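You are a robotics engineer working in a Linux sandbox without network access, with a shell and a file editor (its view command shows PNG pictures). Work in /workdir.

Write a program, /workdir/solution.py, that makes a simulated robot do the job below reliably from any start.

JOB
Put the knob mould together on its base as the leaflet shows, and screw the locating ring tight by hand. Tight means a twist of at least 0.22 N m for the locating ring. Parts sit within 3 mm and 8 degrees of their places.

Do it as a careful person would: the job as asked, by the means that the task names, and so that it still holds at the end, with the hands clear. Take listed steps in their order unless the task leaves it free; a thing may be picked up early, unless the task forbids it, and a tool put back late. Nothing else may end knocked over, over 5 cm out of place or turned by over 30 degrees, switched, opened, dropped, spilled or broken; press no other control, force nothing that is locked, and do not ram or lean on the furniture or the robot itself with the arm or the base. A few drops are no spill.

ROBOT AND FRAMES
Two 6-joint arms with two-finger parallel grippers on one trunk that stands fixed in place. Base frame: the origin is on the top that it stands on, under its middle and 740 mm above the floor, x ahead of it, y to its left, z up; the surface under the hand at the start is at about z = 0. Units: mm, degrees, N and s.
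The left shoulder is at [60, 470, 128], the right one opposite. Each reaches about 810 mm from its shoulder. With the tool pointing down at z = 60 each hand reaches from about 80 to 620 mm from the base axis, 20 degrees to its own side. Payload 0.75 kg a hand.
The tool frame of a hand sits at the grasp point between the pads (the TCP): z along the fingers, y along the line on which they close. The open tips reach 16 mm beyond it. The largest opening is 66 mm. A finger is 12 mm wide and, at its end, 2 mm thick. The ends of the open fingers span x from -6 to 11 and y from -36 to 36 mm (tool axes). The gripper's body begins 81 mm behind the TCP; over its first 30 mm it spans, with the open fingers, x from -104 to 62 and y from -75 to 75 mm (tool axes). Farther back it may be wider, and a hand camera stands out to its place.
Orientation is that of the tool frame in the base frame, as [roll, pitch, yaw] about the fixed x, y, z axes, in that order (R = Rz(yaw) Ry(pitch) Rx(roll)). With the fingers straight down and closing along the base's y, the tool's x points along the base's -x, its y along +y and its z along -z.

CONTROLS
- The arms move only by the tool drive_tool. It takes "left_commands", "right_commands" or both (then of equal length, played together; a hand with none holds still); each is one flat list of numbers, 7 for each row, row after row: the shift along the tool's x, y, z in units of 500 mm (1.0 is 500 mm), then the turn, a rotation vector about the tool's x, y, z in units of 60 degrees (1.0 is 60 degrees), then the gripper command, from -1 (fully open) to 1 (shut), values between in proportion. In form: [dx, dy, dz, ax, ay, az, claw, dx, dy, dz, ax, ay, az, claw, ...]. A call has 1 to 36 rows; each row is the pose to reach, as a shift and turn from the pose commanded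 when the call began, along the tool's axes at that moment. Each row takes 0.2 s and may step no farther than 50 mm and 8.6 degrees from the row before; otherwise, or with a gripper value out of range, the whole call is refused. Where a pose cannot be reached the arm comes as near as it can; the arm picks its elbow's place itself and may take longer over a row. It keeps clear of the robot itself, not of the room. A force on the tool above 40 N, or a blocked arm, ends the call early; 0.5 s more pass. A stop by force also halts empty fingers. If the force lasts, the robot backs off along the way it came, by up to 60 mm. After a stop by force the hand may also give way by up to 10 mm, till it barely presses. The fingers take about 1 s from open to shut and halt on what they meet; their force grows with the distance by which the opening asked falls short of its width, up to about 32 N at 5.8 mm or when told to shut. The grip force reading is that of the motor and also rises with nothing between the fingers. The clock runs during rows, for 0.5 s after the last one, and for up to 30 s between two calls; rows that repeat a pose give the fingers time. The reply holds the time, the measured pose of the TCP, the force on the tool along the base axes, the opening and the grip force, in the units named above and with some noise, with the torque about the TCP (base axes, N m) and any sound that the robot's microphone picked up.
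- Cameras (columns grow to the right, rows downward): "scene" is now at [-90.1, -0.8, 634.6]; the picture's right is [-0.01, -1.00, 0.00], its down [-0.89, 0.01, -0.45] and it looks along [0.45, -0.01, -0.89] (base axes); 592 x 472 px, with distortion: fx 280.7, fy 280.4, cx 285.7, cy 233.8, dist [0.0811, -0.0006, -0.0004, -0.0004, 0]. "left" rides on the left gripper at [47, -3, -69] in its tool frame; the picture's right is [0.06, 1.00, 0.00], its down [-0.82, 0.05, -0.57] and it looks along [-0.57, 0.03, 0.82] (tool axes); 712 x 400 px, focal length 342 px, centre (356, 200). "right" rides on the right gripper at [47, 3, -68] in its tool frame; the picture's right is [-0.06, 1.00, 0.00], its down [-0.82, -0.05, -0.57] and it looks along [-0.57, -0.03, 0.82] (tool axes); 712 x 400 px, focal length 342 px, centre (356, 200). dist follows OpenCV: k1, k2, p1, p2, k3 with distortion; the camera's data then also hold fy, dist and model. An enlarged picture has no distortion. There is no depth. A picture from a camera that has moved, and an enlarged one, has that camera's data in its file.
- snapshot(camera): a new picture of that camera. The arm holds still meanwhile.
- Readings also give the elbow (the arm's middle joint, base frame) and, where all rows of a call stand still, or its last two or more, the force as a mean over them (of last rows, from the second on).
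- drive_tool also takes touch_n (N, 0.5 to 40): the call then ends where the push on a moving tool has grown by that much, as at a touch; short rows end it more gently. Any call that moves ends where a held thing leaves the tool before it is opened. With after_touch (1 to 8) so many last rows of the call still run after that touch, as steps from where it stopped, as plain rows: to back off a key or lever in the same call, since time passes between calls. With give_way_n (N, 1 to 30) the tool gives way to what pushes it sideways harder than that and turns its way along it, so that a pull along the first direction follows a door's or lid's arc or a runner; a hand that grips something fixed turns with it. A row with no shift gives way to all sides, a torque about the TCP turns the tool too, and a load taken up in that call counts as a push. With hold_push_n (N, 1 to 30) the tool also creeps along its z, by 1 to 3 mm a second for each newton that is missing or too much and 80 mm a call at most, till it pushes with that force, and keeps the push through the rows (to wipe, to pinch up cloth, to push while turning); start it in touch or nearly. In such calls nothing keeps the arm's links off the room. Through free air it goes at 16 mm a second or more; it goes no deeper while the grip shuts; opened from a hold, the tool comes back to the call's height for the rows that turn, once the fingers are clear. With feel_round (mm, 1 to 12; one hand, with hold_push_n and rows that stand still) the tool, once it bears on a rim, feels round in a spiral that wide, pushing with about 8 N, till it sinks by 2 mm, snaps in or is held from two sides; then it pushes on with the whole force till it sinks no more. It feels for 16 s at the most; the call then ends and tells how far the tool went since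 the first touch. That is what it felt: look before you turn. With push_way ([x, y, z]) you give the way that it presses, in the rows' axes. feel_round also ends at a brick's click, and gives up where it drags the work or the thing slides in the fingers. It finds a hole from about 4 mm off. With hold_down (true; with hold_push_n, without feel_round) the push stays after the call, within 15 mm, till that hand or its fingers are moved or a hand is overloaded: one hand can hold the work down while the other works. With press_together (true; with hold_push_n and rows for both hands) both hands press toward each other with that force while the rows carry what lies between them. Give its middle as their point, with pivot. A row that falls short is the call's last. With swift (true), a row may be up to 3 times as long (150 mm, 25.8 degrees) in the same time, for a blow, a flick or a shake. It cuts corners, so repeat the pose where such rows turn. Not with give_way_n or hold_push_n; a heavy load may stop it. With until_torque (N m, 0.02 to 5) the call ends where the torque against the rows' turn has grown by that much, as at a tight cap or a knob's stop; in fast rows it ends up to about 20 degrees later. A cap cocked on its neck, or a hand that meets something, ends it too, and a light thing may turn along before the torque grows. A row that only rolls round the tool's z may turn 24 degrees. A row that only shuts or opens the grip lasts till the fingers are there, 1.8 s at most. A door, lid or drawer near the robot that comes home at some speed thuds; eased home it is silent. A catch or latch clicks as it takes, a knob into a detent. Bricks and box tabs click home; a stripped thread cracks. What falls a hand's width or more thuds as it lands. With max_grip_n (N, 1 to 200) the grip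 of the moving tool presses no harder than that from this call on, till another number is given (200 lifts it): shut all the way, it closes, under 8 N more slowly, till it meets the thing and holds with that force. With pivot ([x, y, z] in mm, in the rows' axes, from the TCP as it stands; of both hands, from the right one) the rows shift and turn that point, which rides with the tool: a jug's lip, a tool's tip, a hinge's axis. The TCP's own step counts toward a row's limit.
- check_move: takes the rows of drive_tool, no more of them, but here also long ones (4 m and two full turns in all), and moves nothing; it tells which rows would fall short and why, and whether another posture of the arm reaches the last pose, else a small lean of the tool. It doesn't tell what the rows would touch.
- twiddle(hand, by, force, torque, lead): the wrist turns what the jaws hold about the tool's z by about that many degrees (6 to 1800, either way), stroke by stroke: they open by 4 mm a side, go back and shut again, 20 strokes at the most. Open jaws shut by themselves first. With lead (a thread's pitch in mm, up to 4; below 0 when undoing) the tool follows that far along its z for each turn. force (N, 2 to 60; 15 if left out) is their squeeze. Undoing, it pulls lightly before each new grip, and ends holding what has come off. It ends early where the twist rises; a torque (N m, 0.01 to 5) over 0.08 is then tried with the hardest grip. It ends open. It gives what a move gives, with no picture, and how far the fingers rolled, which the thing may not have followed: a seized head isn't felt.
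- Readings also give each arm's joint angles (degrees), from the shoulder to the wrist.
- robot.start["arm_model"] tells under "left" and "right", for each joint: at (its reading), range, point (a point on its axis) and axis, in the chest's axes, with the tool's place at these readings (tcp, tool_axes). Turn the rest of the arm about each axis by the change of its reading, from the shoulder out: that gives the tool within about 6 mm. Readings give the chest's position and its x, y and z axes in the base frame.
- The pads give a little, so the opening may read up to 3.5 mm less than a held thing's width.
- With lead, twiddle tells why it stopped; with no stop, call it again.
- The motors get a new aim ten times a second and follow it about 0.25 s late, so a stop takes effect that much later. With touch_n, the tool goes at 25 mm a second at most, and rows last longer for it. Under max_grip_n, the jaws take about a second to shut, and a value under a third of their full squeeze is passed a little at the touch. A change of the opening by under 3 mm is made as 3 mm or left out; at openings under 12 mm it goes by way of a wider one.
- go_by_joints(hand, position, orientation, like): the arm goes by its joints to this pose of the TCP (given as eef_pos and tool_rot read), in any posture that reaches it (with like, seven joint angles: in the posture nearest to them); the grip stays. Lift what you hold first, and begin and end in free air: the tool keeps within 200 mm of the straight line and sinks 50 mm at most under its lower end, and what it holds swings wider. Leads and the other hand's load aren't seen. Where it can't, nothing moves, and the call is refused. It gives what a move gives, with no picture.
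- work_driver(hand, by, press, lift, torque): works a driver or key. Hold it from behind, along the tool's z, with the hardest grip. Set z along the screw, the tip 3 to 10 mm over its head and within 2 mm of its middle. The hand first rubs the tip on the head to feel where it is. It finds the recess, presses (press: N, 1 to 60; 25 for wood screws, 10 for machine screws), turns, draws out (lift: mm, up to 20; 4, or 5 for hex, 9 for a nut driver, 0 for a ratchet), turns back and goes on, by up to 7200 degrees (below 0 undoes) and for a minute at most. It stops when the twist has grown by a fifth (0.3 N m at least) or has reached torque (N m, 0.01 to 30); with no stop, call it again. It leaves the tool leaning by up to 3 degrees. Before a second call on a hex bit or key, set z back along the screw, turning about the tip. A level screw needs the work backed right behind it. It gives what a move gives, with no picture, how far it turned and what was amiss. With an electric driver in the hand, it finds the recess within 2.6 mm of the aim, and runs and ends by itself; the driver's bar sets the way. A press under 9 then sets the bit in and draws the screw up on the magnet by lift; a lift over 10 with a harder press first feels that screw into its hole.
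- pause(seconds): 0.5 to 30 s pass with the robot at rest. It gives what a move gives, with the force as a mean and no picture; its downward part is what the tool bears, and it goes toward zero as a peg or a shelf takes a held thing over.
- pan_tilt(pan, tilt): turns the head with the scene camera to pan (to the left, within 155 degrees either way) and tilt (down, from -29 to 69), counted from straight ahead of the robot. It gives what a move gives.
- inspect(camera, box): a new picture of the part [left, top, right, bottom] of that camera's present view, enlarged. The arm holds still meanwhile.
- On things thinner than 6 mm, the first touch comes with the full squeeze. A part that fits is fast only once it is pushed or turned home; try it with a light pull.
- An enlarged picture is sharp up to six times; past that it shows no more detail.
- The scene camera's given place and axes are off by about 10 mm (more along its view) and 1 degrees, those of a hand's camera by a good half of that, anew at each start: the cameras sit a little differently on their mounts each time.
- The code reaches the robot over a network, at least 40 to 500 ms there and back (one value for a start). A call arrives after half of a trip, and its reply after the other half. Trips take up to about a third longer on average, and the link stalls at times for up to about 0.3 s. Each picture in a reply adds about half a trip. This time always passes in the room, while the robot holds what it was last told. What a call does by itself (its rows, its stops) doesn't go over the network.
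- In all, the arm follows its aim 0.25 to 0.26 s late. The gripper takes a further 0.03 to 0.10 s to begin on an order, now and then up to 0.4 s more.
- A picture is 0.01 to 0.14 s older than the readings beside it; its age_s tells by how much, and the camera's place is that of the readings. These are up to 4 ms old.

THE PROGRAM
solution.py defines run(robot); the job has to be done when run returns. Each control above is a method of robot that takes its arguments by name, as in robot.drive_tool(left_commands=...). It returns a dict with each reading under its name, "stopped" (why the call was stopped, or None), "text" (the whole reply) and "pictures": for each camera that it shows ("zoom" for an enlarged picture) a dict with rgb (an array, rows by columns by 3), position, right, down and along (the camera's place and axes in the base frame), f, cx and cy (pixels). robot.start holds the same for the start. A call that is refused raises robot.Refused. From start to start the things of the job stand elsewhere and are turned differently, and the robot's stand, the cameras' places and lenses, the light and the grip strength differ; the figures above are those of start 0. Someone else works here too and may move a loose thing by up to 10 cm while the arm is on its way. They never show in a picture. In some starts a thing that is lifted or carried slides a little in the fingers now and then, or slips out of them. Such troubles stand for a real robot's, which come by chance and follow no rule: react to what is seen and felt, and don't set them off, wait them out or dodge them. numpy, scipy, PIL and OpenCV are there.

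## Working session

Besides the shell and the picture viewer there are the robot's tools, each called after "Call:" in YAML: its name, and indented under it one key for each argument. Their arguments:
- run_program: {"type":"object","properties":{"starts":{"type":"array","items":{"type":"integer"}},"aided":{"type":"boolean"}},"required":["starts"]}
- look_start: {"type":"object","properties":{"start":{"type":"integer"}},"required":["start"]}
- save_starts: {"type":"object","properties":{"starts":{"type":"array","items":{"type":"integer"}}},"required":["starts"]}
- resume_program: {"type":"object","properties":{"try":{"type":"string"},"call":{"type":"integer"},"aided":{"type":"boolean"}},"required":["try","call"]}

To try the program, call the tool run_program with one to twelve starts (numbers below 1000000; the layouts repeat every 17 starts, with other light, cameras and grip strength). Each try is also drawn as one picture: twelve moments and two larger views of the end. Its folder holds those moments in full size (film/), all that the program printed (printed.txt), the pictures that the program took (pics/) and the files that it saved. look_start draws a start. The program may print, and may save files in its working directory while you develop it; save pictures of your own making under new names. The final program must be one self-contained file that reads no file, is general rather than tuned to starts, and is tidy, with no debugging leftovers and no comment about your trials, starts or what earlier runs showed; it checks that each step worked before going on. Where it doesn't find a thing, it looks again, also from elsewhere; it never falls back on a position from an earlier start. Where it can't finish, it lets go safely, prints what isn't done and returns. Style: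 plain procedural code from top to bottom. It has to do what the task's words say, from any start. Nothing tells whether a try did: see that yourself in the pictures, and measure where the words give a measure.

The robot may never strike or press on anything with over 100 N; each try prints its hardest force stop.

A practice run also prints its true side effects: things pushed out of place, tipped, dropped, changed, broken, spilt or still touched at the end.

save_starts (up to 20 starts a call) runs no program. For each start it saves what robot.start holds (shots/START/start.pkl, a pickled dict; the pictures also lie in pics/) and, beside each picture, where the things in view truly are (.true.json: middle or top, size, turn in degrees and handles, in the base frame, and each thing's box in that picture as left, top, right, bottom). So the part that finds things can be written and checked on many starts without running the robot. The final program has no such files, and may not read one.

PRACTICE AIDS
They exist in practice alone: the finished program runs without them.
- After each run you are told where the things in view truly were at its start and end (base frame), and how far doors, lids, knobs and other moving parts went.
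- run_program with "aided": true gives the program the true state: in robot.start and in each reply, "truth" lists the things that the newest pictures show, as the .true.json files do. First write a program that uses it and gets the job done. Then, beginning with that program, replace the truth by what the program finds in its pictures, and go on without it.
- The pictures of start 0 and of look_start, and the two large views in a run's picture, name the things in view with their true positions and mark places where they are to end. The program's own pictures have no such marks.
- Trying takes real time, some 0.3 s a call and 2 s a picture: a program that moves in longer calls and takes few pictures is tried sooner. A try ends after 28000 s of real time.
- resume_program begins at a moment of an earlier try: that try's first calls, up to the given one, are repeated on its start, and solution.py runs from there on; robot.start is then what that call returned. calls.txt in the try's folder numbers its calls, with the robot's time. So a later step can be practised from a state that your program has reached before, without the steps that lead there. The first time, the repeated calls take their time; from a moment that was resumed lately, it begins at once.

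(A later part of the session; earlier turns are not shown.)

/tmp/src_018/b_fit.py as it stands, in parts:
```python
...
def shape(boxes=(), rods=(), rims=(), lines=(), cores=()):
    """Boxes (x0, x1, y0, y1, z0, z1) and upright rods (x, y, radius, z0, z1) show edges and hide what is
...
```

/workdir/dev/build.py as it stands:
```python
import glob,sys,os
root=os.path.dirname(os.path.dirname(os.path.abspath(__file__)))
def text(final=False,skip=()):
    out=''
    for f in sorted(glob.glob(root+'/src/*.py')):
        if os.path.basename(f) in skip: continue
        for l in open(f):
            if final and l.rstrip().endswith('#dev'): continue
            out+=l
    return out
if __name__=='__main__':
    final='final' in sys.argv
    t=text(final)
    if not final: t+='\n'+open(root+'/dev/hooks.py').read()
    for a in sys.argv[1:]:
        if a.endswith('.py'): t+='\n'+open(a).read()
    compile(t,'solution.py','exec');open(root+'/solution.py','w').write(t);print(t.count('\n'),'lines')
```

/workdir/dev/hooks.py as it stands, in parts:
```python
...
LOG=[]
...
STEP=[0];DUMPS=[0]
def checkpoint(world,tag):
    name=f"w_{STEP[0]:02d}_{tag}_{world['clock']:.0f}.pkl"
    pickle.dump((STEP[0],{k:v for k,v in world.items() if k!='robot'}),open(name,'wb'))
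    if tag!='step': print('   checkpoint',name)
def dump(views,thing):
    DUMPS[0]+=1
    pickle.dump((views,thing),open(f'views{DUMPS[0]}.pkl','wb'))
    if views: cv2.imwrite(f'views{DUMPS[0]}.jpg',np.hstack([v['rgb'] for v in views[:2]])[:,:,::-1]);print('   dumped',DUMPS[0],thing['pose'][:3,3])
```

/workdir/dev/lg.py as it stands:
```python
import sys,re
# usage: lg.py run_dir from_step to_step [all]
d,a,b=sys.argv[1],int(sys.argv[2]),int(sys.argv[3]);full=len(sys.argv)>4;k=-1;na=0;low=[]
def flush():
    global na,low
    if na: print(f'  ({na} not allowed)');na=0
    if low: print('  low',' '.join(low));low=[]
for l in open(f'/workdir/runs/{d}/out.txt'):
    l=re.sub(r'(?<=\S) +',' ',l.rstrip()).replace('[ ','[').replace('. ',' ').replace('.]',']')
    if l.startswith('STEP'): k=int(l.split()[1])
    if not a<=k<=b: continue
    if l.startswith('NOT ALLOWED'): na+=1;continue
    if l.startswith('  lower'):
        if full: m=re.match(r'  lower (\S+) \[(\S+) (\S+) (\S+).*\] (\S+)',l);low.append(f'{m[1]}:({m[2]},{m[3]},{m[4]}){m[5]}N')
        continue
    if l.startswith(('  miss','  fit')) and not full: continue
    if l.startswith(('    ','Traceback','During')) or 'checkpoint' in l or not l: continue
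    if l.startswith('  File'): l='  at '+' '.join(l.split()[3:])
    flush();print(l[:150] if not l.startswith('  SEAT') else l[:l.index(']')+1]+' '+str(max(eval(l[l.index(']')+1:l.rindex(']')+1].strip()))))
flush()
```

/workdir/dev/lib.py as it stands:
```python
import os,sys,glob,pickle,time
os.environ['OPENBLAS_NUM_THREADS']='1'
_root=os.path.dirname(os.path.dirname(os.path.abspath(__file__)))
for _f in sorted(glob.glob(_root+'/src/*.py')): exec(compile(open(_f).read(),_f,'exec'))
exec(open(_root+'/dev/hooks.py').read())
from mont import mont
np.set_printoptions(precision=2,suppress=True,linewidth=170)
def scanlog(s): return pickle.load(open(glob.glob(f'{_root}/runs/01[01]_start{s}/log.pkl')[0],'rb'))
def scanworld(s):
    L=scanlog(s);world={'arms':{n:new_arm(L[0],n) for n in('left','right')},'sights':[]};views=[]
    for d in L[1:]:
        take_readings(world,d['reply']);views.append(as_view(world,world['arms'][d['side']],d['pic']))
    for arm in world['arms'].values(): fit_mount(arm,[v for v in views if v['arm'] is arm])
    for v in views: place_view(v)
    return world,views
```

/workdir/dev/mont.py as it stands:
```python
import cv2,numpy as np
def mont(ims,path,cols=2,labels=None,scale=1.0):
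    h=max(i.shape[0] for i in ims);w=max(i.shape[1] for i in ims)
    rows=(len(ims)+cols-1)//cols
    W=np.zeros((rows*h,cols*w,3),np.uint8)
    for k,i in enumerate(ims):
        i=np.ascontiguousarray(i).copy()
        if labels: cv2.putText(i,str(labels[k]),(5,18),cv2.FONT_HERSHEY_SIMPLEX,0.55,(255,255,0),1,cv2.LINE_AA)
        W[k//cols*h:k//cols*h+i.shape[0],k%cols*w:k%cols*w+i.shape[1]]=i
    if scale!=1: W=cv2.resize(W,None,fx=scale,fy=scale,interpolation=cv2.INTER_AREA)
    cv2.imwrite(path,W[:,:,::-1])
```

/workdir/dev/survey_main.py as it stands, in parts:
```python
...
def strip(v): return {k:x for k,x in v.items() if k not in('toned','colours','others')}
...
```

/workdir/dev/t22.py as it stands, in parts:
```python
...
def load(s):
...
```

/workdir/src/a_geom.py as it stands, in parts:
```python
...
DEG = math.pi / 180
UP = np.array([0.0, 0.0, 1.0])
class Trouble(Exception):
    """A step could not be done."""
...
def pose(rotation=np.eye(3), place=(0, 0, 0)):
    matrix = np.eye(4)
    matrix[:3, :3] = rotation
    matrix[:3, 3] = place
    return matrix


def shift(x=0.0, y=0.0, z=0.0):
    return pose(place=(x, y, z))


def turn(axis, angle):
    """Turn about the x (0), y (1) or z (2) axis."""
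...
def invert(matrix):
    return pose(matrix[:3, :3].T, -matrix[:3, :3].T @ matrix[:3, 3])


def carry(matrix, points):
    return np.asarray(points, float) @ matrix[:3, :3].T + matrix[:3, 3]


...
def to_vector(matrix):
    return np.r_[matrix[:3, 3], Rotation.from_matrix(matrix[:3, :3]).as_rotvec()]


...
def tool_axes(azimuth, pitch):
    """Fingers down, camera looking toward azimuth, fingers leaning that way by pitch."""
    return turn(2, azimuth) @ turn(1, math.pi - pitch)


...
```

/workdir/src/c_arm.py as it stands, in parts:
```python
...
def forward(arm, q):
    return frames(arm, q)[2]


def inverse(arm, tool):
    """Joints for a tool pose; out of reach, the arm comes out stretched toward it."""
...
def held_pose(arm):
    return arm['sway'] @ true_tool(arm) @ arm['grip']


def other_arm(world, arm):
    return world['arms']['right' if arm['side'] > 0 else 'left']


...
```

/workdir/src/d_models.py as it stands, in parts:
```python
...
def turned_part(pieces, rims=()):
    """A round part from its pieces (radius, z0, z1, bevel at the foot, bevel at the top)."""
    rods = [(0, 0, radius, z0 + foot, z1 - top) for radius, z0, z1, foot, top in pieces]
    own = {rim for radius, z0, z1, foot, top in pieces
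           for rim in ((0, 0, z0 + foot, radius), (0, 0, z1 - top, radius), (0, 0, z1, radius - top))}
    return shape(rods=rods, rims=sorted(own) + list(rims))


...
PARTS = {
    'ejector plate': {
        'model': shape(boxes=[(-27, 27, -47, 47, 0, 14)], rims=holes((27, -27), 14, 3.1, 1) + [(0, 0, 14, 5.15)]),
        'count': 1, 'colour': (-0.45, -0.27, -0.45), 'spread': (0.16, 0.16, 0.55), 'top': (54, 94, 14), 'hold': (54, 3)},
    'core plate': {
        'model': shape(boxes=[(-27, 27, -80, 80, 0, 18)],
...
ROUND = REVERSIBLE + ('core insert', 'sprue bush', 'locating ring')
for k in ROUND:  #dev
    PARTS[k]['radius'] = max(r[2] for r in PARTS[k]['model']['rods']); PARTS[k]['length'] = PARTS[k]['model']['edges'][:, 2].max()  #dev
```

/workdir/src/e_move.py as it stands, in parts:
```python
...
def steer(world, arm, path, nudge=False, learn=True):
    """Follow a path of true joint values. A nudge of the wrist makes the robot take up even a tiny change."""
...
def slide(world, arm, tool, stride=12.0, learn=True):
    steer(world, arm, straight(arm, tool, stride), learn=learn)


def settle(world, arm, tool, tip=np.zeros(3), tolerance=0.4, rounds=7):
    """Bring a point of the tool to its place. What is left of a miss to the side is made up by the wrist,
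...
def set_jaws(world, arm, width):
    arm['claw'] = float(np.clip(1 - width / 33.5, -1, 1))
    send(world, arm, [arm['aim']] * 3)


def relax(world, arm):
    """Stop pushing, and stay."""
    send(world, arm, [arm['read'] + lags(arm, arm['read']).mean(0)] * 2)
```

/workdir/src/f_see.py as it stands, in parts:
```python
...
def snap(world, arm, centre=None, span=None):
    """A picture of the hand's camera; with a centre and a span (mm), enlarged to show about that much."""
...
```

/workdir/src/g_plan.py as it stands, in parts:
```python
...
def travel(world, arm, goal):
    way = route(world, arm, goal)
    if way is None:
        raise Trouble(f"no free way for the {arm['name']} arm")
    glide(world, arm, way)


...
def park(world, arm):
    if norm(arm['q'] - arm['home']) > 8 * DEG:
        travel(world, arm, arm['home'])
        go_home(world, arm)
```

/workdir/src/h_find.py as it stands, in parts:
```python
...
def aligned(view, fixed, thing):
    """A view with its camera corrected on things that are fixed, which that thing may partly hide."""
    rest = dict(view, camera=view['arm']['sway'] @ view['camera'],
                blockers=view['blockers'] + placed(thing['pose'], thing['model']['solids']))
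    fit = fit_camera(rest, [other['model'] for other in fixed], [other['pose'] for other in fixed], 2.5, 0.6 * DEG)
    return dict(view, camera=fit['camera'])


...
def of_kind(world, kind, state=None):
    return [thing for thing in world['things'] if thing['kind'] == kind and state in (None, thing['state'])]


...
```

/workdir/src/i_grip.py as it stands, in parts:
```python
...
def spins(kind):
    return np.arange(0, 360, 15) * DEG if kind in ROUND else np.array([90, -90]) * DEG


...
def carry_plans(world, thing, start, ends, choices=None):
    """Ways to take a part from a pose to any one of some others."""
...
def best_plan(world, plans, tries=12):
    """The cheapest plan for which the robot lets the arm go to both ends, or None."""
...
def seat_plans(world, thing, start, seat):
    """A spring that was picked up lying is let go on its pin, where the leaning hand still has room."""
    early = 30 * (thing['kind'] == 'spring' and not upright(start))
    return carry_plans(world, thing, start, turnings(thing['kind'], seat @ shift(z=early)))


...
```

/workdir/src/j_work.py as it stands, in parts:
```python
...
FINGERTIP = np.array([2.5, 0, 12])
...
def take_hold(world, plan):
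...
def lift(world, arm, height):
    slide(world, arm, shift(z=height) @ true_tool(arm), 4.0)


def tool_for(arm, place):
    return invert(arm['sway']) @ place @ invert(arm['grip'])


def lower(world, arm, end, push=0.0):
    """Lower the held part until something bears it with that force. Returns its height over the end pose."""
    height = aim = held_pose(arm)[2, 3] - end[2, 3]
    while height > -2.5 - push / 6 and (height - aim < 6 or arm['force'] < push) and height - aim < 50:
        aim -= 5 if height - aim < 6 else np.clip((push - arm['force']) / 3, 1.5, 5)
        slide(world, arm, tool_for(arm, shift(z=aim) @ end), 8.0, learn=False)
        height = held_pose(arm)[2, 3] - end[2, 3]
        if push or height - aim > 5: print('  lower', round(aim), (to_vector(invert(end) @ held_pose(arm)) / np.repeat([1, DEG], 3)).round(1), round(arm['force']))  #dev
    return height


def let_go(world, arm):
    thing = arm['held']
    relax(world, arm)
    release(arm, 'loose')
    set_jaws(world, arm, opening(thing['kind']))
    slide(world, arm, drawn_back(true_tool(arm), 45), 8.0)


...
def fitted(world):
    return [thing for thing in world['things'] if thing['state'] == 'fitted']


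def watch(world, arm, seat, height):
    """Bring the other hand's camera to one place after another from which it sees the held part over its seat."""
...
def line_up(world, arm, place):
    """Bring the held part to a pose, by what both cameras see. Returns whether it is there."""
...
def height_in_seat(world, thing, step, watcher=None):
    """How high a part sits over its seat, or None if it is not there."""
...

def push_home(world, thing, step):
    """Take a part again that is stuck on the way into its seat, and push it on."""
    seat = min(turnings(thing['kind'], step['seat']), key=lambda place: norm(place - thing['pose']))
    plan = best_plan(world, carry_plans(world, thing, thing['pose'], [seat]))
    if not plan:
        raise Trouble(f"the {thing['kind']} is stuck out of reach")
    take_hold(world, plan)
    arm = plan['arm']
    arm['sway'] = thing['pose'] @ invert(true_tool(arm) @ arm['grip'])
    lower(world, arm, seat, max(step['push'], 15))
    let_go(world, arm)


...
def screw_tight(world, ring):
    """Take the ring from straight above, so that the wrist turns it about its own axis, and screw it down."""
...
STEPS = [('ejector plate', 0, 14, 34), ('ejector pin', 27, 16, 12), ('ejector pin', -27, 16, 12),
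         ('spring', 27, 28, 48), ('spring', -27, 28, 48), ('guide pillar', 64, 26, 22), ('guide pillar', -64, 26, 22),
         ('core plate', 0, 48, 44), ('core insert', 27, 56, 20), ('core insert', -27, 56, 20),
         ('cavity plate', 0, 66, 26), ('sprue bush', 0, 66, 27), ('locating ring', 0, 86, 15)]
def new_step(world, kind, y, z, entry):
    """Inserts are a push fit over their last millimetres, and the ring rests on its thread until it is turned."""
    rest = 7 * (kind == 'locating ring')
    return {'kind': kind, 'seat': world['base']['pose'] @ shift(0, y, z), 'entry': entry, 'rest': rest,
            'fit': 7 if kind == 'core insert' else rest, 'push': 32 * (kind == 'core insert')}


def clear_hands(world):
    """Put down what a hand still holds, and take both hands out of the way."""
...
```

```bash
cd /workdir; ls; ls runs; ls runs/019_start28 | head -40; python dev/lg.py 019_start28 8 13 all | cut -c1-400 | head -70; cat dev/layouts.py
```

```text
dev
pics
runs
shots
solution.py
src
start0
002_start0
003_start0
004_start0
005_start0
006_start0
007_start0
008_start0
009_start0
010_start0
010_start1
010_start10
010_start11
010_start2
010_start3
010_start4
010_start5
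010_start6
010_start7
010_start8
010_start9
011_start12
011_start13
011_start14
011_start15
011_start16
012_start0
012_start4
012_start7
013_start0
013_start3
013_start6
014_start0
015_start0
015_start12
015_start8
016_start0
016_start10
016_start3
016_start7
017_start11
017_start4
018_start11
018_start4
018_start7
019_start17
019_start19
019_start28
019_start29
019_start31
019_start32
calls.txt
film
film.png
fit001.jpg
fit002.jpg
fit003.jpg
fit004.jpg
fit005.jpg
fit006.jpg
fit007.jpg
fit008.jpg
fit009.jpg
fit010.jpg
fit011.jpg
fit012.jpg
fit013.jpg
fit014.jpg
fit015.jpg
fit016.jpg
fit017.jpg
fit018.jpg
fit019.jpg
fit020.jpg
fit021.jpg
fit022.jpg
fit023.jpg
fit024.jpg
fit025.jpg
fit026.jpg
fit027.jpg
fit028.jpg
fit029.jpg
fit030.jpg
fit031.jpg
fit032.jpg
fit033.jpg
fit034.jpg
fit035.jpg
fit036.jpg
fit037.jpg
STEP 8 core insert 1177 fit 64
PLAN core insert right 0.7 [148 -198 1] [239 36 56] [71 -89 135 3 24 -7] [70 -53 72 2 51 -6]
  miss [0.77 -0.07 7.18 0.15 -0.16 -0.84] in hand [8.3 -0 28.5] [-19.1 -0.2]
  miss [0.09 -0.08 -0.14 -0.15 0.1 -0.02] in hand [8.4 -0.1 28.5] [-19.3 -0.2]
  low -1:(0.1,1.7,6.9)16N 2:(0.1,1.3,6.5)4N -3:(-0,1.6,4.7)12N -8:(0.2,2,2.6)17N -13:(0,2.1,1.4)19N -17:(0.2,2.4,-0)23N -20:(0.4,2.7,-0.7)21N -24:(0.1,3,-1.3)28N -25:(0.1,3,-1.3)25N -28:(0.1,3.1,-1.4)30N -29:(0.2,3.4,-1.4)32N -31:(0.3,3.7,-1.4)33N
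  SEAT core insert [0.53 0.07 -0.23 -0.15 0.01 0 ] 0.93
STEP 9 core insert 1292 fit 69
PLAN core insert left 1.1 [410 51 -2] [239 -18 56] [-51 -47 74 3 43 -7] [-69 -56 77 -3 49 7]
  miss [-0.47 -0.04 5.72 0.92 -0.28 -0.32] in hand [10.9 0.1 29.9] [-20.2 -0.4]
  miss [0.04 0.09 1.08 -0.09 -0.03 -0.09] in hand [10.8 0.1 29.7] [-20 -0.3]
  low 0:(2.3,-2.3,7)13N 2:(2.3,-2.3,6.9)9N -3:(2.6,-2.4,6.5)15N -8:(3.1,-3,5)16N -13:(3.3,-3.3,4.3)20N -17:(3.4,-3.3,4.1)19N -21:(3.4,-3.5,4)28N -23:(3.4,-3.7,3.9)28N -24:(3.8,-4.2,0)23N -27:(4.2,-4.7,-1.2)21N -31:(4.3,-4.8,-1.7)28N -32:(4.5,-4.9,-2.2)29N -34:(4.5,-4.9,-2.9)29N -35:(4.7,-5.1,-3.5)27N -37:(4.9,-5.2,-3.6)32N -38:(5.5,-5.7,-3.6)33N
  SEAT core insert [0.87 -0.17 -0.65 -0.14 0.14 0 ] 0.9
STEP 10 cavity plate 1427 fit 74
PLAN cavity plate left 0.7 [361 189 -1] [239 9 66] [-40 -61 98 -10 47 56] [-67 -55 73 -4 63 25]
  miss [-1.13 2.96 6.61 0.68 -0.5 -0.22] in hand [5.4 0 22.5] [-10.3 -0 ]
  miss [-0.52 -1.67 2.59 -0 0.13 -0.26] in hand [5.3 0 22.5] [-10.3 0.1]
  miss [-0.43 0.3 -0.02 0.19 -0.03 -0.06] in hand [5.4 0 22.5] [-10.3 0.1]
  low -10:(0,-0.4,-0.8)18N
  SEAT cavity plate [-0.1 -0.58 0.29 -0.35 -0.53 -0.47] 0.96
STEP 11 sprue bush 1515 fit 80
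PLAN sprue bush right 2.8 [471 -205 -1] [239 9 66] [18 -53 88 50 53 -103] [68 -68 97 13 22 -18]
  miss [-1.22 0.74 5.44 -1.02 -0.18 -0.31] in hand [25.9 -0.3 40.9] [-37 0.3]
  miss [-0.29 -0.75 -0.76 -0.64 -0.6 0.21] in hand [26.3 -0.3 40.6] [-37.5 0.1]
  miss [-0.2 0.11 0.14 -0.27 -0.57 0.15] in hand [26.2 -0.2 40.6] [-37.4 -0.1]
  low 11:(-0.4,2.2,17.9)10N
  miss [-1.08 1.68 8.4 3.9 0.39 -0.15] in hand [24.5 -0.1 42.1] [-34.4 -0 ]
  miss [0.09 -0.18 0.24 -0.85 -0.05 0.08] in hand [24.8 -0.3 41.8] [-35 0.5]
  low 11:(-0.3,3,17.8)8N
  miss [0.36 -0.24 8.43 1.53 -0.27 -0.02] in hand [24.2 -0.2 42.3] [-33.9 0.5]
  miss [-0 0.01 0.28 -0.08 0.13 -0.1 ] in hand [24.4 -0.2 42.1] [-34.1 0.3]
  low 11:(-0.1,3.6,18.1)10N
  SEAT sprue bush [-0.1 -0.05 18.43 -4.16 1.03 0 ] 0.89
PLAN sprue bush right 1.5 [239 9 84] [239 9 66] [68 -68 91 8 32 -12] [68 -68 97 13 22 -18]
  low 14:(-0.1,1.8,17.8)2N 9:(0.5,2.6,16.8)10N 7:(0.7,2.8,15.9)10N 5:(0.1,2.9,15.3)9N 3:(0.2,3.4,15)12N 2:(0.2,4.4,14.7)12N 0:(0.3,4.7,14.5)14N -1:(0.5,4.5,14.1)12N -3:(0.5,5.5,13.4)11N -4:(0.3,5.7,13.2)17N
  SEAT sprue bush [-0.21 0.63 14.83 -6.96 1.43 -0 ] 0.97
PLAN sprue bush left 0.6 [239 10 81] [239 9 66] [-66 -61 77 -6 59 11] [-68 -56 71 -1 66 7]
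  low 10:(1.3,0,14.5)1N 5:(2.3,-3.5,13.1)16N
  SEAT sprue bush [-0.12 0.27 13.74 4.68 0.99 -0 ] 0.97
Trying again: the sprue bush does not go home.
PLAN sprue bush left 0.5 [239 9 80] [239 9 66] [-68 -60 74 -2 61 8] [-68 -62 82 -3 51 9]
  miss [-3.52 3.73 5.76 6.87 1.28 0.17] in hand [17 0.1 42.2] [-25.4 -0.2]
  miss [0.15 0.6 3.45 2.35 0.75 -0.54] in hand [18.9 -0.2 40.9] [-28.1 -0.3]
  miss [0.2 -1.8 -2.29 1.42 0.85 0.07] in hand [19.2 -0.1 41.1] [-29 -0.4]
  miss [-0.01 -2.56 2.48 -1.48 -1.06 0.09] in hand [18.4 -0.2 41.6] [-27.6 0.1]
  miss [0.13 1.26 0.14 -1.93 0.21 0.01] in hand [17.7 -0.3 42.1] [-26.3 0.2]
  miss [-0.14 1.19 1.26 -1.74 -0.01 -0.13] in hand [17.3 -0.6 42 ] [-25.3 0.6]
  low 7:(1.1,-3.1,14.3)9N
  SEAT sprue bush [0.11 -0.65 13.98 6.07 1.2 0 ] 0.86
PLAN sprue bush left 0.5 [239 8 80] [239 9 66] [-68 -59 72 -1 63 7] [-68 -62 82 -3 51 9]
  low 9:(1.7,-0.5,13.6)4N 4:(2.1,-2.3,13.1)12N 2:(2,-3,13)14N 1:(2.1,-3.2,12.9)15N -1:(2.5,-4,11.6)16N
  SEAT sprue bush [-0.22 0.56 13.35 4.15 -0.04 -0 ] 0.95
PLAN sprue bush left 0.5 [239 10 79] [239 9 66] [-69 -61 75 -1 59 7] [-68 -62 82 -3 51 9]
  low 8:(2.1,-0.8,13.4)2N 3:(2.6,-3.3,11.4)16N
  SEAT sprue bush [-0.61 1.35 13.91 4.19 1.19 0 ] 0.94
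Trying again: the sprue bush does not go home.
PLAN sprue bush left 0.5 [238 10 80] [239 9 66] [-68 -60 75 -2 60 8] [-68 -62 82 -3 51 9]
  fit119 sprue bush sup [0.46 0.44 0 0 0.25 0 0 0 0 0 0 0 0 ] n [113 30] x [0.4 -0.2 0.2 -0.3 0.1 0.1]
  fit120 sprue bush sup [0.47 0.43 0 0 0.23 0 0 0 0 0 0.02 0 0 ] n [115 31] x [0.1 -0.1 0.1 -0.1 0 0 ]
  fit125 sprue bush sup [0.7 0.85 0.5 0.67 0.17 0 0 0 0 0.05 0.25 0 0 ] n [125 98] x [0.4 -0.1 0.3 -0.3 1.2 0.1]
  fit126 sprue bush sup [0.68 0.84 0.48 0.71 0.18 0 0 0 0 0.02 0.26 0 0 ] n [124 93] x [0.1 -0.1 0.1 -0.3 0.3 0.1]
  miss [-0.97 3.54 6.45 3.61 0.29 -0.05] in hand [17.3 0.4 43.7] [-23.3 -0.8]
  fit128 sprue bush sup [0.7 0.77 0.91 0.91 0.24 0 0 0 0 0 0.25 0 0 ] n [109 101] x [0 -0.2 0.1 -0.2 1.1 0.1]
  miss [0.08 1.51 0.14 2.62 0.98 -0.34] in hand [18.8 0.4 43.2] [-25.7 -1 ]
  miss [-0.32 1.88 -0.21 2.86 0.67 -0.1 ] in hand [20.4 0.7 42.6] [-28.5 -1.5]
  fit130 sprue bush sup [0.69 0.78 0.86 0.9 0.29 0 0 0 0 0 0.26 0 0 ] n [93 117] x [0.2 -0.8 -0.3 -0.9 1 0.5]
  miss [0.36 1.93 -0.99 2.42 0.29 -0.37] in hand [22 0.9 41.2] [-30.7 -2.5]
  fit131 sprue bush sup [0.59 0.76 0.84 0.89 0.31 0 0 0 0 0 0.47 0 0 ] n [100 75] x [0.1 -0.1 0.1 -0.4 1.1 0.2]
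  fit132 sprue bush sup [0.62 0.8 0.84 0.9 0.29 0 0 0 0 0 0.5 0 0 ] n [84 103] x [0.1 -0.5 -0 -0.7 0.4 0.5]
  miss [0.17 3.33 -0.78 3.56 1.09 0.55] in hand [24.3 1.2 39.7] [-33.9 -3.3]
  fit133 sprue bush sup [0.66 0.83 0.85 0.9 0.37 0 0 0 0 0 0 0 0 ] n [86 111] x [-0.1 0.7 0.3 -0.7 1.8 0.5]
# true places seen in practice (None/missing = not reported)
L={
0:dict(base=(240,10),leaf=(553,-38,-98),ej=(193,216,9),core=(106,329,-161),cav=(382,236,-90),spring=[(385,-171),(245,-460)],insert=[(233,149),(323,-69)],bush=[(138,-226)],ring=[(384,-82)]),
1:dict(base=(290,110),leaf=(605,179,-93),core=(304,333,-87),cav=(408,360,-88),spring=[(296,-63)],insert=[(477,-143),(414,-351)],bush=[(375,220)],ring=[(121,-171)]),
2:dict(base=(190,60),leaf=(507,45,-96),ej=(29,249,-64),core=(170,291,87),cav=(311,178,76),spring=[(131,-86)],insert=[(430,-279),(188,-267)],bush=[(339,-132)],ring=[(128,-182)]),
3:dict(base=(290,60),leaf=(567,142,-98),core=(315,267,-57),cav=(393,70,93),spring=[(440,-149),(247,-243)],insert=[(153,-118),(262,-80)],bush=[(532,-237)],ring=[(247,-391)]),
4:dict(base=(290,10),leaf=(575,-24,-92),ej=(159,209,105),core=(429,166,-91),cav=(464,345,-134),spring=[(337,-409),(284,-302)],insert=[(194,6),(366,-65)],bush=[(418,-177)],ring=[(269,-247)]),
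5:dict(base=(240,110),leaf=(544,13,-86),core=(232,324,-105),cav=(361,326,-110),spring=[(160,32),(356,-210)],insert=[(345,38),(234,-179)],bush=[],ring=[]),
6:dict(base=(290,260),leaf=(605,255,-87),ej=(160,254,-53),core=(238,602,-19),cav=(474,580,84),spring=[(439,274),(219,59)],insert=[(319,-148),(291,130)],bush=[(466,-21)],ring=[(447,117)]),
7:dict(base=(240,10),leaf=(539,-9,-91),ej=(143,299,-75),core=(253,241,-94),cav=(429,341,160),spring=[(30,78),(328,-56)],insert=[(148,-247),(385,-413)],bush=[(244,-313)],ring=[(407,-336)]),
8:dict(base=(290,-40),leaf=(609,-81,-94),core=(343,243,-96),cav=(425,196,-90),spring=[(474,-36)],insert=[(191,67)],bush=[(297,-171)],ring=[(262,-245)]),
9:dict(base=(290,-40),leaf=(595,-32,-91),core=(255,270,89),cav=(482,292,-160),spring=[(509,-363),(262,-183)],insert=[(352,-482),(160,-38)],bush=[],ring=[(404,-292)]),
10:dict(base=(290,60),leaf=(551,-19,-90),core=(262,326,82),cav=(432,398,37),spring=[(206,-231),(230,-301)],insert=[(512,-275),(169,-158)],bush=[(250,-103)],ring=[(404,20)]),
11:dict(base=(240,10),leaf=(551,47,-92),core=(254,352,-91),cav=(362,188,-89),spring=[(362,-174)],insert=[(411,50),(148,-197)],bush=[(473,-205)],ring=[(329,-83)]),
12:dict(base=(290,160),leaf=(547,102,-81),ej=(197,346,22),core=(327,398,-92),cav=(458,481,-170),spring=[(282,-131)],insert=[(160,-195)],bush=[(370,36)],ring=[(470,-242)]),
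13:dict(base=(240,60),leaf=(565,3,-86),ej=(21,217,137),core=(197,325,-83),cav=(354,323,-97),spring=[(394,-3),(220,-345)],insert=[(341,39),(199,-251)],bush=[(112,-20)],ring=[(383,-165)]),
14:dict(base=(290,60),leaf=(534,73,-92),core=(315,304,40),cav=(523,367,-7),spring=[(465,-235)],insert=[(396,86),(141,-201)],bush=[],ring=[(107,-134)]),
15:dict(base=(240,110),leaf=(531,136,-100),core=(289,330,-68),cav=(479,407,177),spring=[(257,-283)],insert=[(340,130),(191,-290)],bush=[(205,-214)],ring=[]),
16:dict(base=(290,60),leaf=(585,49,-92),ej=(164,158,-113),core=(230,330,40),cav=(405,278,79),spring=[(320,-304)],insert=[(442,-200),(243,-196)],bush=[(227,-315)],ring=[(136,-93)]),
}
```

```bash
cd /workdir; ls start0/pics pics | head -40; ls runs/019_start28/film; grep -n "" runs/019_start28/calls.txt | awk 'NR<3' | cut -c1-300; grep -n "151[0-9]\." runs/019_start28/calls.txt | cut -c1-160
```

```text
pics:

start0/pics:
000_left.json
000_left.png
000_right.json
000_right.png
000_scene.json
000_scene.png
00_0s.png
01_61s.png
02_171s.png
03_275s.png
04_528s.png
05_810s.png
06_1123s.png
07_1387s.png
08_1894s.png
09_2330s.png
10_3022s.png
11_3282s.png
1:1 1.4 s go_by_joints
2:2 3.8 s go_by_joints
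1050:1050 1511.5 s drive_tool
1051:1051 1512.0 s check_move
1052:1052 1514.7 s drive_tool
1053:1053 1515.1 s inspect
1054:1054 1516.7 s check_move
```

View /workdir/runs/019_start28/fit083.jpg

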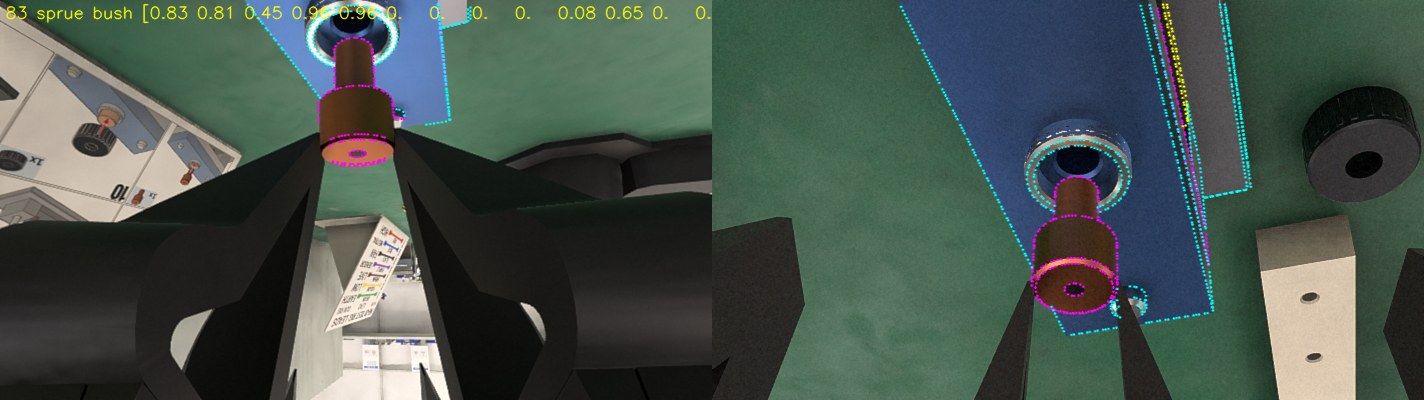

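```bash
cd /workdir; cp -r src /tmp/src_019; python - <<'E'
import re
p='src/e_move.py';s=open(p).read()
s+='''

# How far the aim of each joint must lead for each N mm that it is to exert.
SOFTNESS = np.array([1.3, 0.45, 0.4, 5.5, 1.8, 5.5]) * DEG / 1000


def pressing(arm, q, point, force):
    """The joints to steer to, so that a point of the tool that rests at q pushes with this force."""
    here = carry(forward(arm, q), point)
    levers = np.array([carry(forward(arm, q + 1e-4 * unit), point) - here for unit in np.eye(6)]) / 1e-4
    return q + SOFTNESS * (levers @ force)
'''
open(p,'w').write(s)
p='src/j_work.py';s=open(p).read()
a=s.index('def lower(');b=s.index('def let_go(')
s=s[:a]+'''def height_over(arm, end):
    return held_pose(arm)[2, 3] - end[2, 3]


def lower(world, arm, end):
    """Lower the held part until something bears it. Returns its height over the end pose."""
    aim = height_over(arm, end)
    while -2.5 < height_over(arm, end) < aim + 5:
        aim -= 4
        slide(world, arm, tool_for(arm, shift(z=aim) @ end), 8.0, learn=False)
    print('  lower', round(aim), (to_vector(invert(end) @ held_pose(arm)) / np.repeat([1, DEG], 3)).round(1), round(arm['force']))  #dev
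    return height_over(arm, end)


def bear_down(world, arm, end, most):
    """Push a part straight down, ever harder while it does not give. Returns its height over the end pose."""
    push, rests = 4.0, 0
    while rests < 3 and height_over(arm, end) > -1.5 - push / 10:
        height = height_over(arm, end)
        q = inverse(arm, tool_for(arm, shift(z=height) @ end))
        steer(world, arm, [pressing(arm, q, arm['grip'][:3, 3], -push * UP)], learn=False)
        print('  lower', round(push), (to_vector(invert(end) @ held_pose(arm)) / np.repeat([1, DEG], 3)).round(1), round(arm['force']))  #dev
        if height - height_over(arm, end) < 0.7:
            more = min(3.0, most - arm['force'], 1.5 * most - push)
            push, rests = push + more, rests + (more < 1)
    return height_over(arm, end)


'''+s[b:]
open(p,'w').write(s)
E
cat > dev/exp_main.py <<'E'
def run(robot):
    np.set_printoptions(precision=2,suppress=True,linewidth=170)
    sys.stdout=open('out.txt','w',buffering=1)
    first,world=pickle.load(open(open('/workdir/dev/resume.txt').read().strip(),'rb'));world['robot']=robot
    for t in world['things'][1:]: t['model']=PARTS[t['kind']]['model']
    STEP[0]=first
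    try: exec(open('/workdir/dev/exp.py').read(),dict(globals(),world=world,robot=robot))
    except Exception as e: traceback.print_exc(file=sys.stdout);print('FAILED',e)
    pickle.dump(LOG,open('log.pkl','wb'))
E
cat > dev/exp.py <<'E'
step=new_step(world,*STEPS[11]);seat=step['seat'];print('STEP 11')
for arm in world['arms'].values(): park(world,arm)
thing=of_kind(world,'sprue bush')[0]
plan=best_plan(world,seat_plans(world,thing,thing['pose'],seat));arm=plan['arm'];end=plan['end']
take_hold(world,plan);lift(world,arm,45)
travel(world,arm,inverse(arm,tool_for(arm,end@shift(z=49))))
next(watch(world,arm,end,30))
settle(world,arm,tool_for(arm,end@shift(z=39)),arm['grip'][:3,3],2.0)
print(line_up(world,arm,end@shift(z=31)))
print(line_up(world,arm,end@shift(z=24)))
checkpoint(world,'lined')
print(lower(world,arm,end))
print(bear_down(world,arm,end,30))
checkpoint(world,'pushed')
let_go(world,arm);thing['state']='lost'
print(height_in_seat(world,thing,step,other_arm(world,arm)))
checkpoint(world,'after')
E
echo /workdir/runs/019_start28/w_11_step_1515.pkl > dev/resume.txt; python dev/build.py dev/exp_main.py
```

```text
1771 lines
```

Call:
resume_program:
  try: "019_start28"
  call: 1053

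```text
start 28: the program ran to its end; ended at 1677 s after 129 calls; force stops 1, the hardest at 48 N; side effects: km cavity is still touched; picture: runs/020_start28/film.png
truly, at the start (base frame, mm): ejector plate middle [134.0, 281.0, 7.0], turned 116.0 degrees; core plate middle [254.0, 352.0, 9.0], turned -91.0 degrees; cavity plate middle [362.0, 188.0, 14.0], turned -89.0 degrees; ejector pin middle [305.0, -155.0, 34.0], turned -90.0 degrees; guide pillar middle [305.0, -305.0, 37.0], turned -90.0 degrees; return spring middle [85.0, 113.0, 10.0], turned 99.0 degrees; core insert middle [148.0, -197.0, 10.0], turned 97.0 degrees; ejector pin middle [305.0, -205.0, 34.0], turned -90.0 degrees; guide pillar middle [305.0, -355.0, 37.0], turned -90.0 degrees; return spring middle [362.0, -174.0, 10.0], turned 135.0 degrees; core insert middle [411.0, 50.0, 10.0], turned 64.0 degrees; sprue bush middle [473.0, -205.0, 18.0], turned -115.0 degrees; locating ring middle [329.0, -83.0, 10.0], turned 68.0 degrees; mould leaflet middle [551.0, 47.0, 133.0], turned -92.0 degrees; mould base middle [240.0, 10.0, 24.0], turned -90.0 degrees
truly, at the end (base frame, mm): ejector plate middle [241.0, 9.0, 21.0], turned 91.0 degrees; core plate middle [241.0, 10.0, 57.0], turned -90.0 degrees; cavity plate middle [241.0, 11.0, 80.0], turned -90.0 degrees; guide pillar middle [241.0, -54.0, 59.0], turned -63.0 degrees; guide pillar middle [241.0, 74.0, 59.0], turned -46.0 degrees; return spring middle [242.0, -17.0, 38.0], turned -134.0 degrees; core insert middle [241.0, -17.0, 66.0], turned 31.0 degrees; sprue bush middle [241.0, 11.0, 97.0], turned -136.0 degrees; locating ring middle [329.0, -83.0, 10.0], turned 68.0 degrees; mould base middle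 [241.0, 10.0, 24.0], turned -90.0 degrees; mould leaflet middle [551.0, 47.0, 133.0], turned -92.0 degrees
```

```bash
cd /workdir; cat runs/020_start28/out.txt | cut -c1-200 | head -70; tail -3 runs/020_start28/calls.txt; ls runs/020_start28
```

```text
STEP 11
PLAN sprue bush right 2.8 [ 471. -205.   -1.] [239.   9.  66.] [  18.  -53.   88.   50.   53. -103.] [ 68. -68.  97.  13.  22. -18.]
  miss [ 0.32  1.59  9.32 -0.79 -0.42 -0.76] in hand [23.7 -0.  40.1] [-36.9   0. ]
  miss [ 0.63  0.78  1.5   0.01 -0.41  0.39] in hand [23.8  0.  40.1] [-37.1  -0. ]
  miss [ 0.45  0.64  1.66  0.07 -0.49 -0.26] in hand [23.9  0.  40.1] [-37.1  -0.1]
  miss [ 0.1  -0.26 -0.49 -0.31 -0.12 -0.12] in hand [24.  -0.  39.9] [-37.5  -0.2]
True
  miss [ 0.11  0.01  6.87 -0.17 -0.12 -0.12] in hand [24.  -0.  39.9] [-37.4  -0.2]
  miss [-0.42  0.51 -0.23  0.52  0.18 -0.16] in hand [23.9 -0.1 40.1] [-37.1  -0. ]
  miss [-0.25  0.1   0.54  0.42  0.41 -0.02] in hand [23.7 -0.2 40.3] [-37.    0.3]
True
   checkpoint w_11_lined_1649.pkl
  lower 13 [ 0.6  2.2 18.6  0.7 -0.1 -0.3] 8
18.564468705142147
  lower 4 [ 0.2 -2.2 14.8 -0.6  0.   0. ] 11
  lower 4 [ 0.1 -1.8 14.5 -0.4 -0.2  0. ] 13
  lower 7 [-0.2 -3.7 12.2 -0.9 -0.2  0.3] 17
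  lower 7 [-0.2 -4.1 10.1 -0.8 -0.1  0.3] 17
  lower 7 [-0.3 -4.3  8.1 -0.8 -0.3  0.4] 18
  lower 7 [-0.5 -4.3  7.4 -0.8 -0.2  0.2] 19
  lower 10 [-0.2 -5.8  3.9 -1.3 -0.2  0.5] 19
  lower 10 [-0.1 -6.   3.  -1.2 -0.2  0.5] 24
  lower 10 [ 0.1 -6.2  2.4 -1.2 -0.3  0.4] 24
   >> stopped in row 3 (right hand): the force on the tool passed its limit at 48 N (the readings are from after the stop); the commanded pose is now the measured one
Traceback (most recent call last):
  File "solution.py", line 1769, in run
    try: exec(open('/workdir/dev/exp.py').read(),dict(globals(),world=world,robot=robot))
         ~~~~^^^^^^^^^^^^^^^^^^^^^^^^^^^^^^^^^^^^^^^^^^^^^^^^^^^^^^^^^^^^^^^^^^^^^^^^^^^^
  File "<string>", line 13, in <module>
  File "solution.py", line 1467, in bear_down
    steer(world, arm, [pressing(arm, q, arm['grip'][:3, 3], -push * UP)], learn=False)
    ~~~~~^^^^^^^^^^^^^^^^^^^^^^^^^^^^^^^^^^^^^^^^^^^^^^^^^^^^^^^^^^^^^^^^^^^^^^^^^^^^^
  File "solution.py", line 583, in steer
    send(world, arm, aims + [aim] * 2)
    ~~~~^^^^^^^^^^^^^^^^^^^^^^^^^^^^^^
  File "solution.py", line 559, in send
    check_grip(arm)
    ~~~~~~~~~~^^^^^
  File "solution.py", line 541, in check_grip
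    raise Trouble(f"the {thing['kind']} is not between the fingers")
<run_path>.Trouble: the sprue bush is not between the fingers
FAILED the sprue bush is not between the fingers
1180 1674.7 s drive_tool
1181 1675.2 s check_move
1182 1676.8 s drive_tool
calls.txt
film
film.png
fit001.jpg
fit002.jpg
fit003.jpg
fit004.jpg
fit005.jpg
fit006.jpg
fit007.jpg
fit008.jpg
fit009.jpg
log.pkl
out.txt
pics
printed.txt
solution.py
w_11_lined_1649.pkl
```

```bash
cd /workdir/dev; cat > t24.py <<'E'
from lib import *
d=sys.argv[1]
_,world=pickle.load(open(glob.glob(f'{_root}/runs/{d}/w_*.pkl')[0],'rb')) if 0 else pickle.load(open(glob.glob(f'../runs/{d}/w_*.pkl')[0],'rb'))
L=pickle.load(open(f'../runs/{d}/log.pkl','rb'))
for name,held,a0,some,before,read,F,T in L[-int(sys.argv[2]):]:
    arm=world['arms'][name];t=forward(arm,read)
    J=np.array([np.r_[(forward(arm,read+1e-4*u)-t)[:3,3]/1000,to_vector(forward(arm,read+1e-4*u)@invert(t))[3:]] for u in np.eye(6)])/1e-4
    tau=-J@np.r_[F,T]
    print(((some[-1]-read)/DEG).round(1),tau.round(2),np.round(F),t[:3,3].round(1))
E
python t24.py 020_start28 20
```

```text
[-0.1 -1.2 -0.4  0.6 -0.4 -0.2] [ 0.16 -0.33  0.21  0.1   0.15  0.08] [ 1.  1. -0.] [241.6  -3.3 138.8]
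[-0.1 -1.2 -0.4  0.3 -0.1 -0.4] [ 0.1  -1.05 -0.83  0.01 -0.28 -0.04] [ 0.  0. -2.] [241.2  -2.5 139.5]
[-0.1 -1.2 -0.5  0.2  0.1 -0.6] [-0.05 -0.69 -0.47 -0.06 -0.02 -0.07] [-0.  0. -2.] [242.   -3.  139.6]
[ 0.  -1.2 -0.4  0.  -0.2  0.3] [-0.09 -0.17  0.53 -0.04  0.13  0.01] [1. 2. 0.] [241.2  -3.4 139.2]
[-0.1 -1.2 -0.4  0.6 -0.4 -0.3] [-0.14 -0.78 -0.96 -0.   -0.52 -0.01] [-0. -1. -1.] [242.2  -3.1 139.7]
[-0.  -1.2 -0.5 -0.2 -0.3  0.2] [ 0.41 -0.46 -0.26  0.03 -0.12 -0.04] [ 1.  0. -1.] [240.7  -3.  139.8]
[ 0.  -1.2 -0.5 -0.3 -0.4  0.3] [-0.08 -0.7  -0.67  0.12 -0.23  0.08] [-0. -0. -1.] [241.5  -3.2 140.2]
[-0.1 -0.2 -0.5  0.6 -0.1 -0.8] [ 0.45  0.18 -1.57  0.07 -0.79 -0.06] [-1. -6.  0.] [242.   -2.6 136.9]
[-0.3 -0.1  0.   0.5 -0.2 -0.3] [-0.52  2.57  2.3  -0.12  0.55  0.07] [-0.  1.  6.] [242.3  -2.5 133.9]
[-0.3  0.2  0.3  0.6 -0.3 -0.6] [-0.68  3.55  2.79 -0.23  0.63  0.01] [-1.  0.  8.] [242.6  -1.6 134.1]
[-0.2  0.5  0.4 -0.4  0.6  0.2] [-0.65  5.7   4.96 -0.47  1.72 -0.09] [-1.  2. 11.] [241.2  -4.6 130.5]
[-0.   0.8  0.6  0.4  0.3 -0.4] [ 0.56  6.22  5.84 -0.25  1.95 -0.04] [ 2.  2. 13.] [241.1  -4.3 130.2]
[-0.2  1.4  1.  -0.1  0.6  0.1] [-0.52  8.37  8.59 -0.44  2.89  0.08] [ 2.  7. 17.] [240.4  -5.6 127.9]
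[-0.2  1.6  0.8 -0.4  0.7  0.4] [-0.34  8.51  8.25 -0.42  2.72  0.08] [ 2.  5. 17.] [240.4  -6.1 125.8]
[ 0.   1.6  0.8 -0.4  0.7  0.3] [ 0.34  8.8   7.64 -0.26  2.44  0.09] [ 2.  2. 18.] [240.2  -6.2 123.8]
[-0.   1.7  0.8  0.3  0.6 -0.4] [ 0.53  9.49  8.38 -0.27  2.7   0.07] [ 2.  2. 19.] [240.1  -6.2 123.1]
[-0.1  2.2  1.3 -0.3  1.   0.3] [-0.42  9.97  9.03 -0.43  3.24  0.12] [ 1.  4. 19.] [240.1  -7.3 119.7]
[ 0.1  2.5  1.4 -0.4  0.7  0.1] [ 0.52 11.78 11.03 -0.42  3.71  0.09] [ 3.  5. 24.] [240.1  -7.6 118.8]
[ 0.1  2.6  1.3 -0.1  0.7 -0.2] [ 0.63 11.86 10.32 -0.38  3.36  0.07] [ 3.  3. 24.] [240.2  -7.8 118.2]
[-0.2  3.3  1.3  0.6  0.6 -0.4] [-0.18  1.54 -0.13  0.08 -0.27  0.08] [-2. -4.  3.] [236.1 -11.7 112. ]
```

View /workdir/runs/020_start28/film.png

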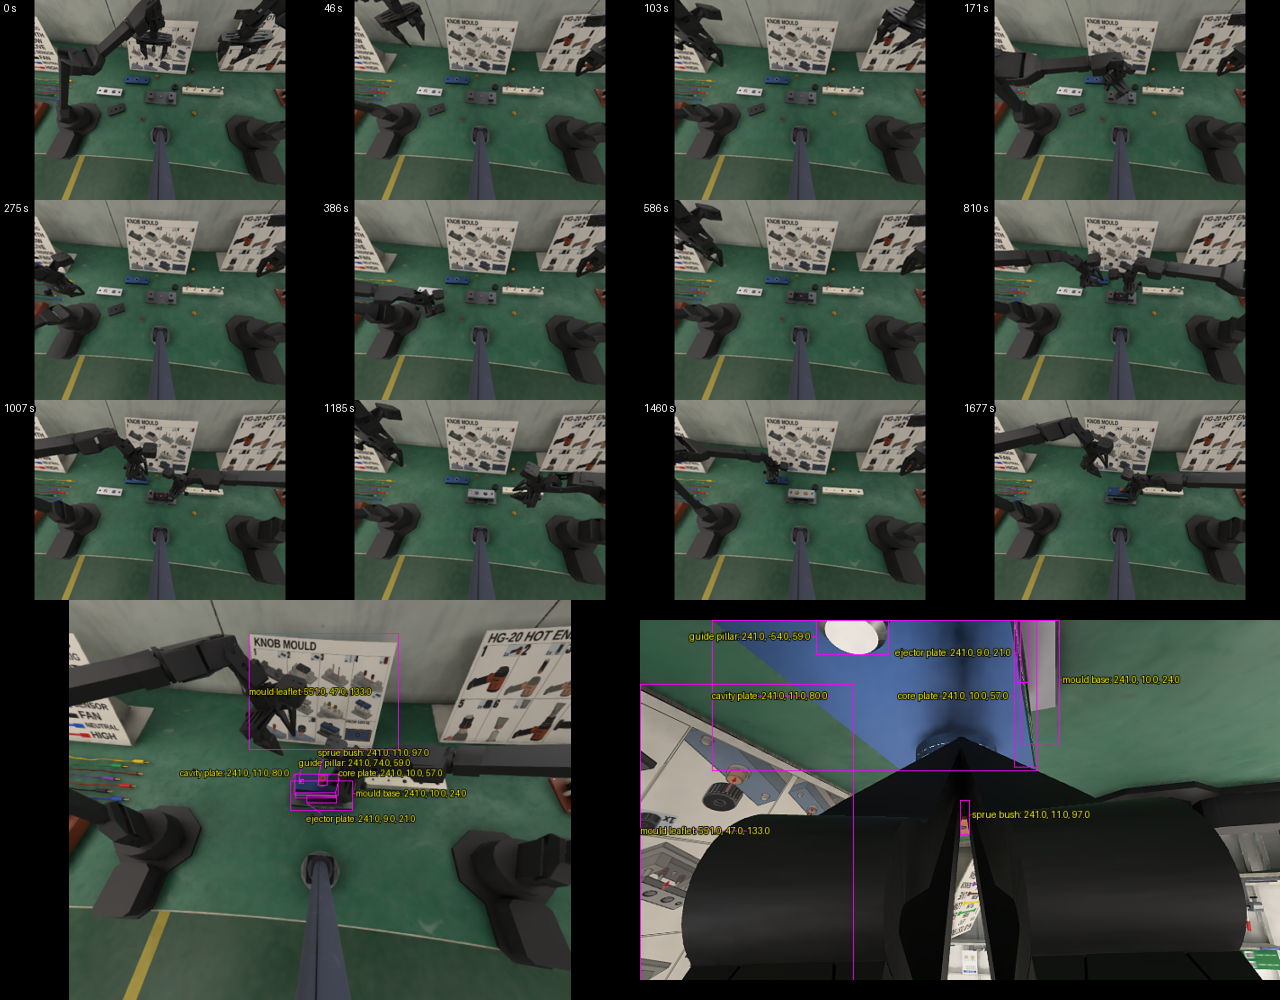

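```bash
cd /workdir; python - <<'E'
p='src/e_move.py';s=open(p).read()
s=s.replace("np.array([1.3, 0.45, 0.4, 5.5, 1.8, 5.5]) * DEG / 1000","np.array([0.3, 0.22, 0.16, 0.8, 0.25, 0.8]) * DEG / 1000")
open(p,'w').write(s)
p='src/d_models.py';s=open(p).read()
s=s[:s.index('for k in ROUND:  #dev')]
s=s.replace("""    return shape(rods=rods, rims=sorted(own) + list(rims))
""","""    return dict(shape(rods=rods, rims=sorted(own) + list(rims)), radius=max(piece[0] for piece in pieces), length=pieces[-1][2])
""")
open(p,'w').write(s)
import re,glob
for p in glob.glob('src/*.py'):
    s=open(p).read();t=re.sub(r"PARTS\[kind\]\['(radius|length)'\]",r"PARTS[kind]['model']['\1']",s)
    if t!=s: open(p,'w').write(t)
p='src/j_work.py';s=open(p).read()
a=s.index('def push_home(')
s=s[:a]+'''def press_home(world, thing, step):
    """Press a tight part into its seat with the shut fingers, from straight above."""
    kind, seat = thing['kind'], step['seat']
    start = seat @ shift(z=(invert(seat) @ thing['pose'])[2, 3])
    grips = [turn(2, spin) @ shift(z=thing['model']['length']) @ tool_axes(0, 0) @ shift(-4.5, 0, -16) for spin in spins(kind)]
    plan = best_plan(world, carry_plans(world, thing, start, [seat], [(0, start, grips)]))
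    if not plan:
        raise Trouble(f'the {kind} is stuck out of reach')
    arm = plan['arm']
    print('PRESS', arm['name'], round(plan['cost'], 1), (inverse(arm, start @ plan['grip']) / DEG).round())  #dev
    arm['grip'] = invert(plan['grip'])
    park(world, other_arm(world, arm))
    set_jaws(world, arm, 45)
    travel(world, arm, inverse(arm, shift(z=30) @ start @ plan['grip']))
    for height in (15, 6):
        view = snap(world, arm)
        arm['sway'] = aligned(view, fitted(world), thing)['camera'] @ invert(view['camera'])
        settle(world, arm, tool_for(arm, shift(z=height) @ start), FINGERTIP, 0.6)
    set_jaws(world, arm, 0)
    lower(world, arm, seat)
    bear_down(world, arm, seat, 33)
    relax(world, arm)
    lift(world, arm, 30)
    set_jaws(world, arm, 45)


'''+s[a:]
open(p,'w').write(s)
E
cat > dev/exp.py <<'E'
step=new_step(world,*STEPS[11]);seat=step['seat'];print('STEP 11')
for arm in world['arms'].values(): park(world,arm)
thing=of_kind(world,'sprue bush')[0]
plan=best_plan(world,seat_plans(world,thing,thing['pose'],seat));arm=plan['arm'];end=plan['end']
take_hold(world,plan);lift(world,arm,45)
travel(world,arm,inverse(arm,tool_for(arm,end@shift(z=49))))
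next(watch(world,arm,end,30))
settle(world,arm,tool_for(arm,end@shift(z=36)),arm['grip'][:3,3],2.0)
print(line_up(world,arm,end@shift(z=24)))
print(lower(world,arm,end))
print(bear_down(world,arm,end,10))
let_go(world,arm);thing['state']='lost'
print(height_in_seat(world,thing,step,other_arm(world,arm)))
for _ in range(2):
    thing['state']='loose'
    press_home(world,thing,step)
    thing['state']='lost'
    h=height_in_seat(world,thing,step,None);print(h)
    if h<1.5: break
thing['pose']=seat;thing['state']='fitted'
STEP[0]=12;checkpoint(world,'step')
step=new_step(world,*STEPS[12]);seat=step['seat'];print('STEP 12')
for arm in world['arms'].values(): park(world,arm)
thing=of_kind(world,'locating ring')[0]
plan=best_plan(world,seat_plans(world,thing,thing['pose'],seat));arm=plan['arm'];end=plan['end']
take_hold(world,plan);lift(world,arm,45)
travel(world,arm,inverse(arm,tool_for(arm,end@shift(z=40))))
next(watch(world,arm,end,18))
settle(world,arm,tool_for(arm,end@shift(z=27)),arm['grip'][:3,3],2.0)
print(line_up(world,arm,end@shift(z=19)))
print(lower(world,arm,end))
let_go(world,arm);thing['state']='lost'
print(height_in_seat(world,thing,step,other_arm(world,arm)))
thing['state']='fitted'
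screw_tight(world,thing)
thing['state']='lost'
print(height_in_seat(world,thing,step,None))
thing['state']='fitted'
clear_hands(world)
E
python dev/build.py dev/exp_main.py
```

```text
1795 lines
```

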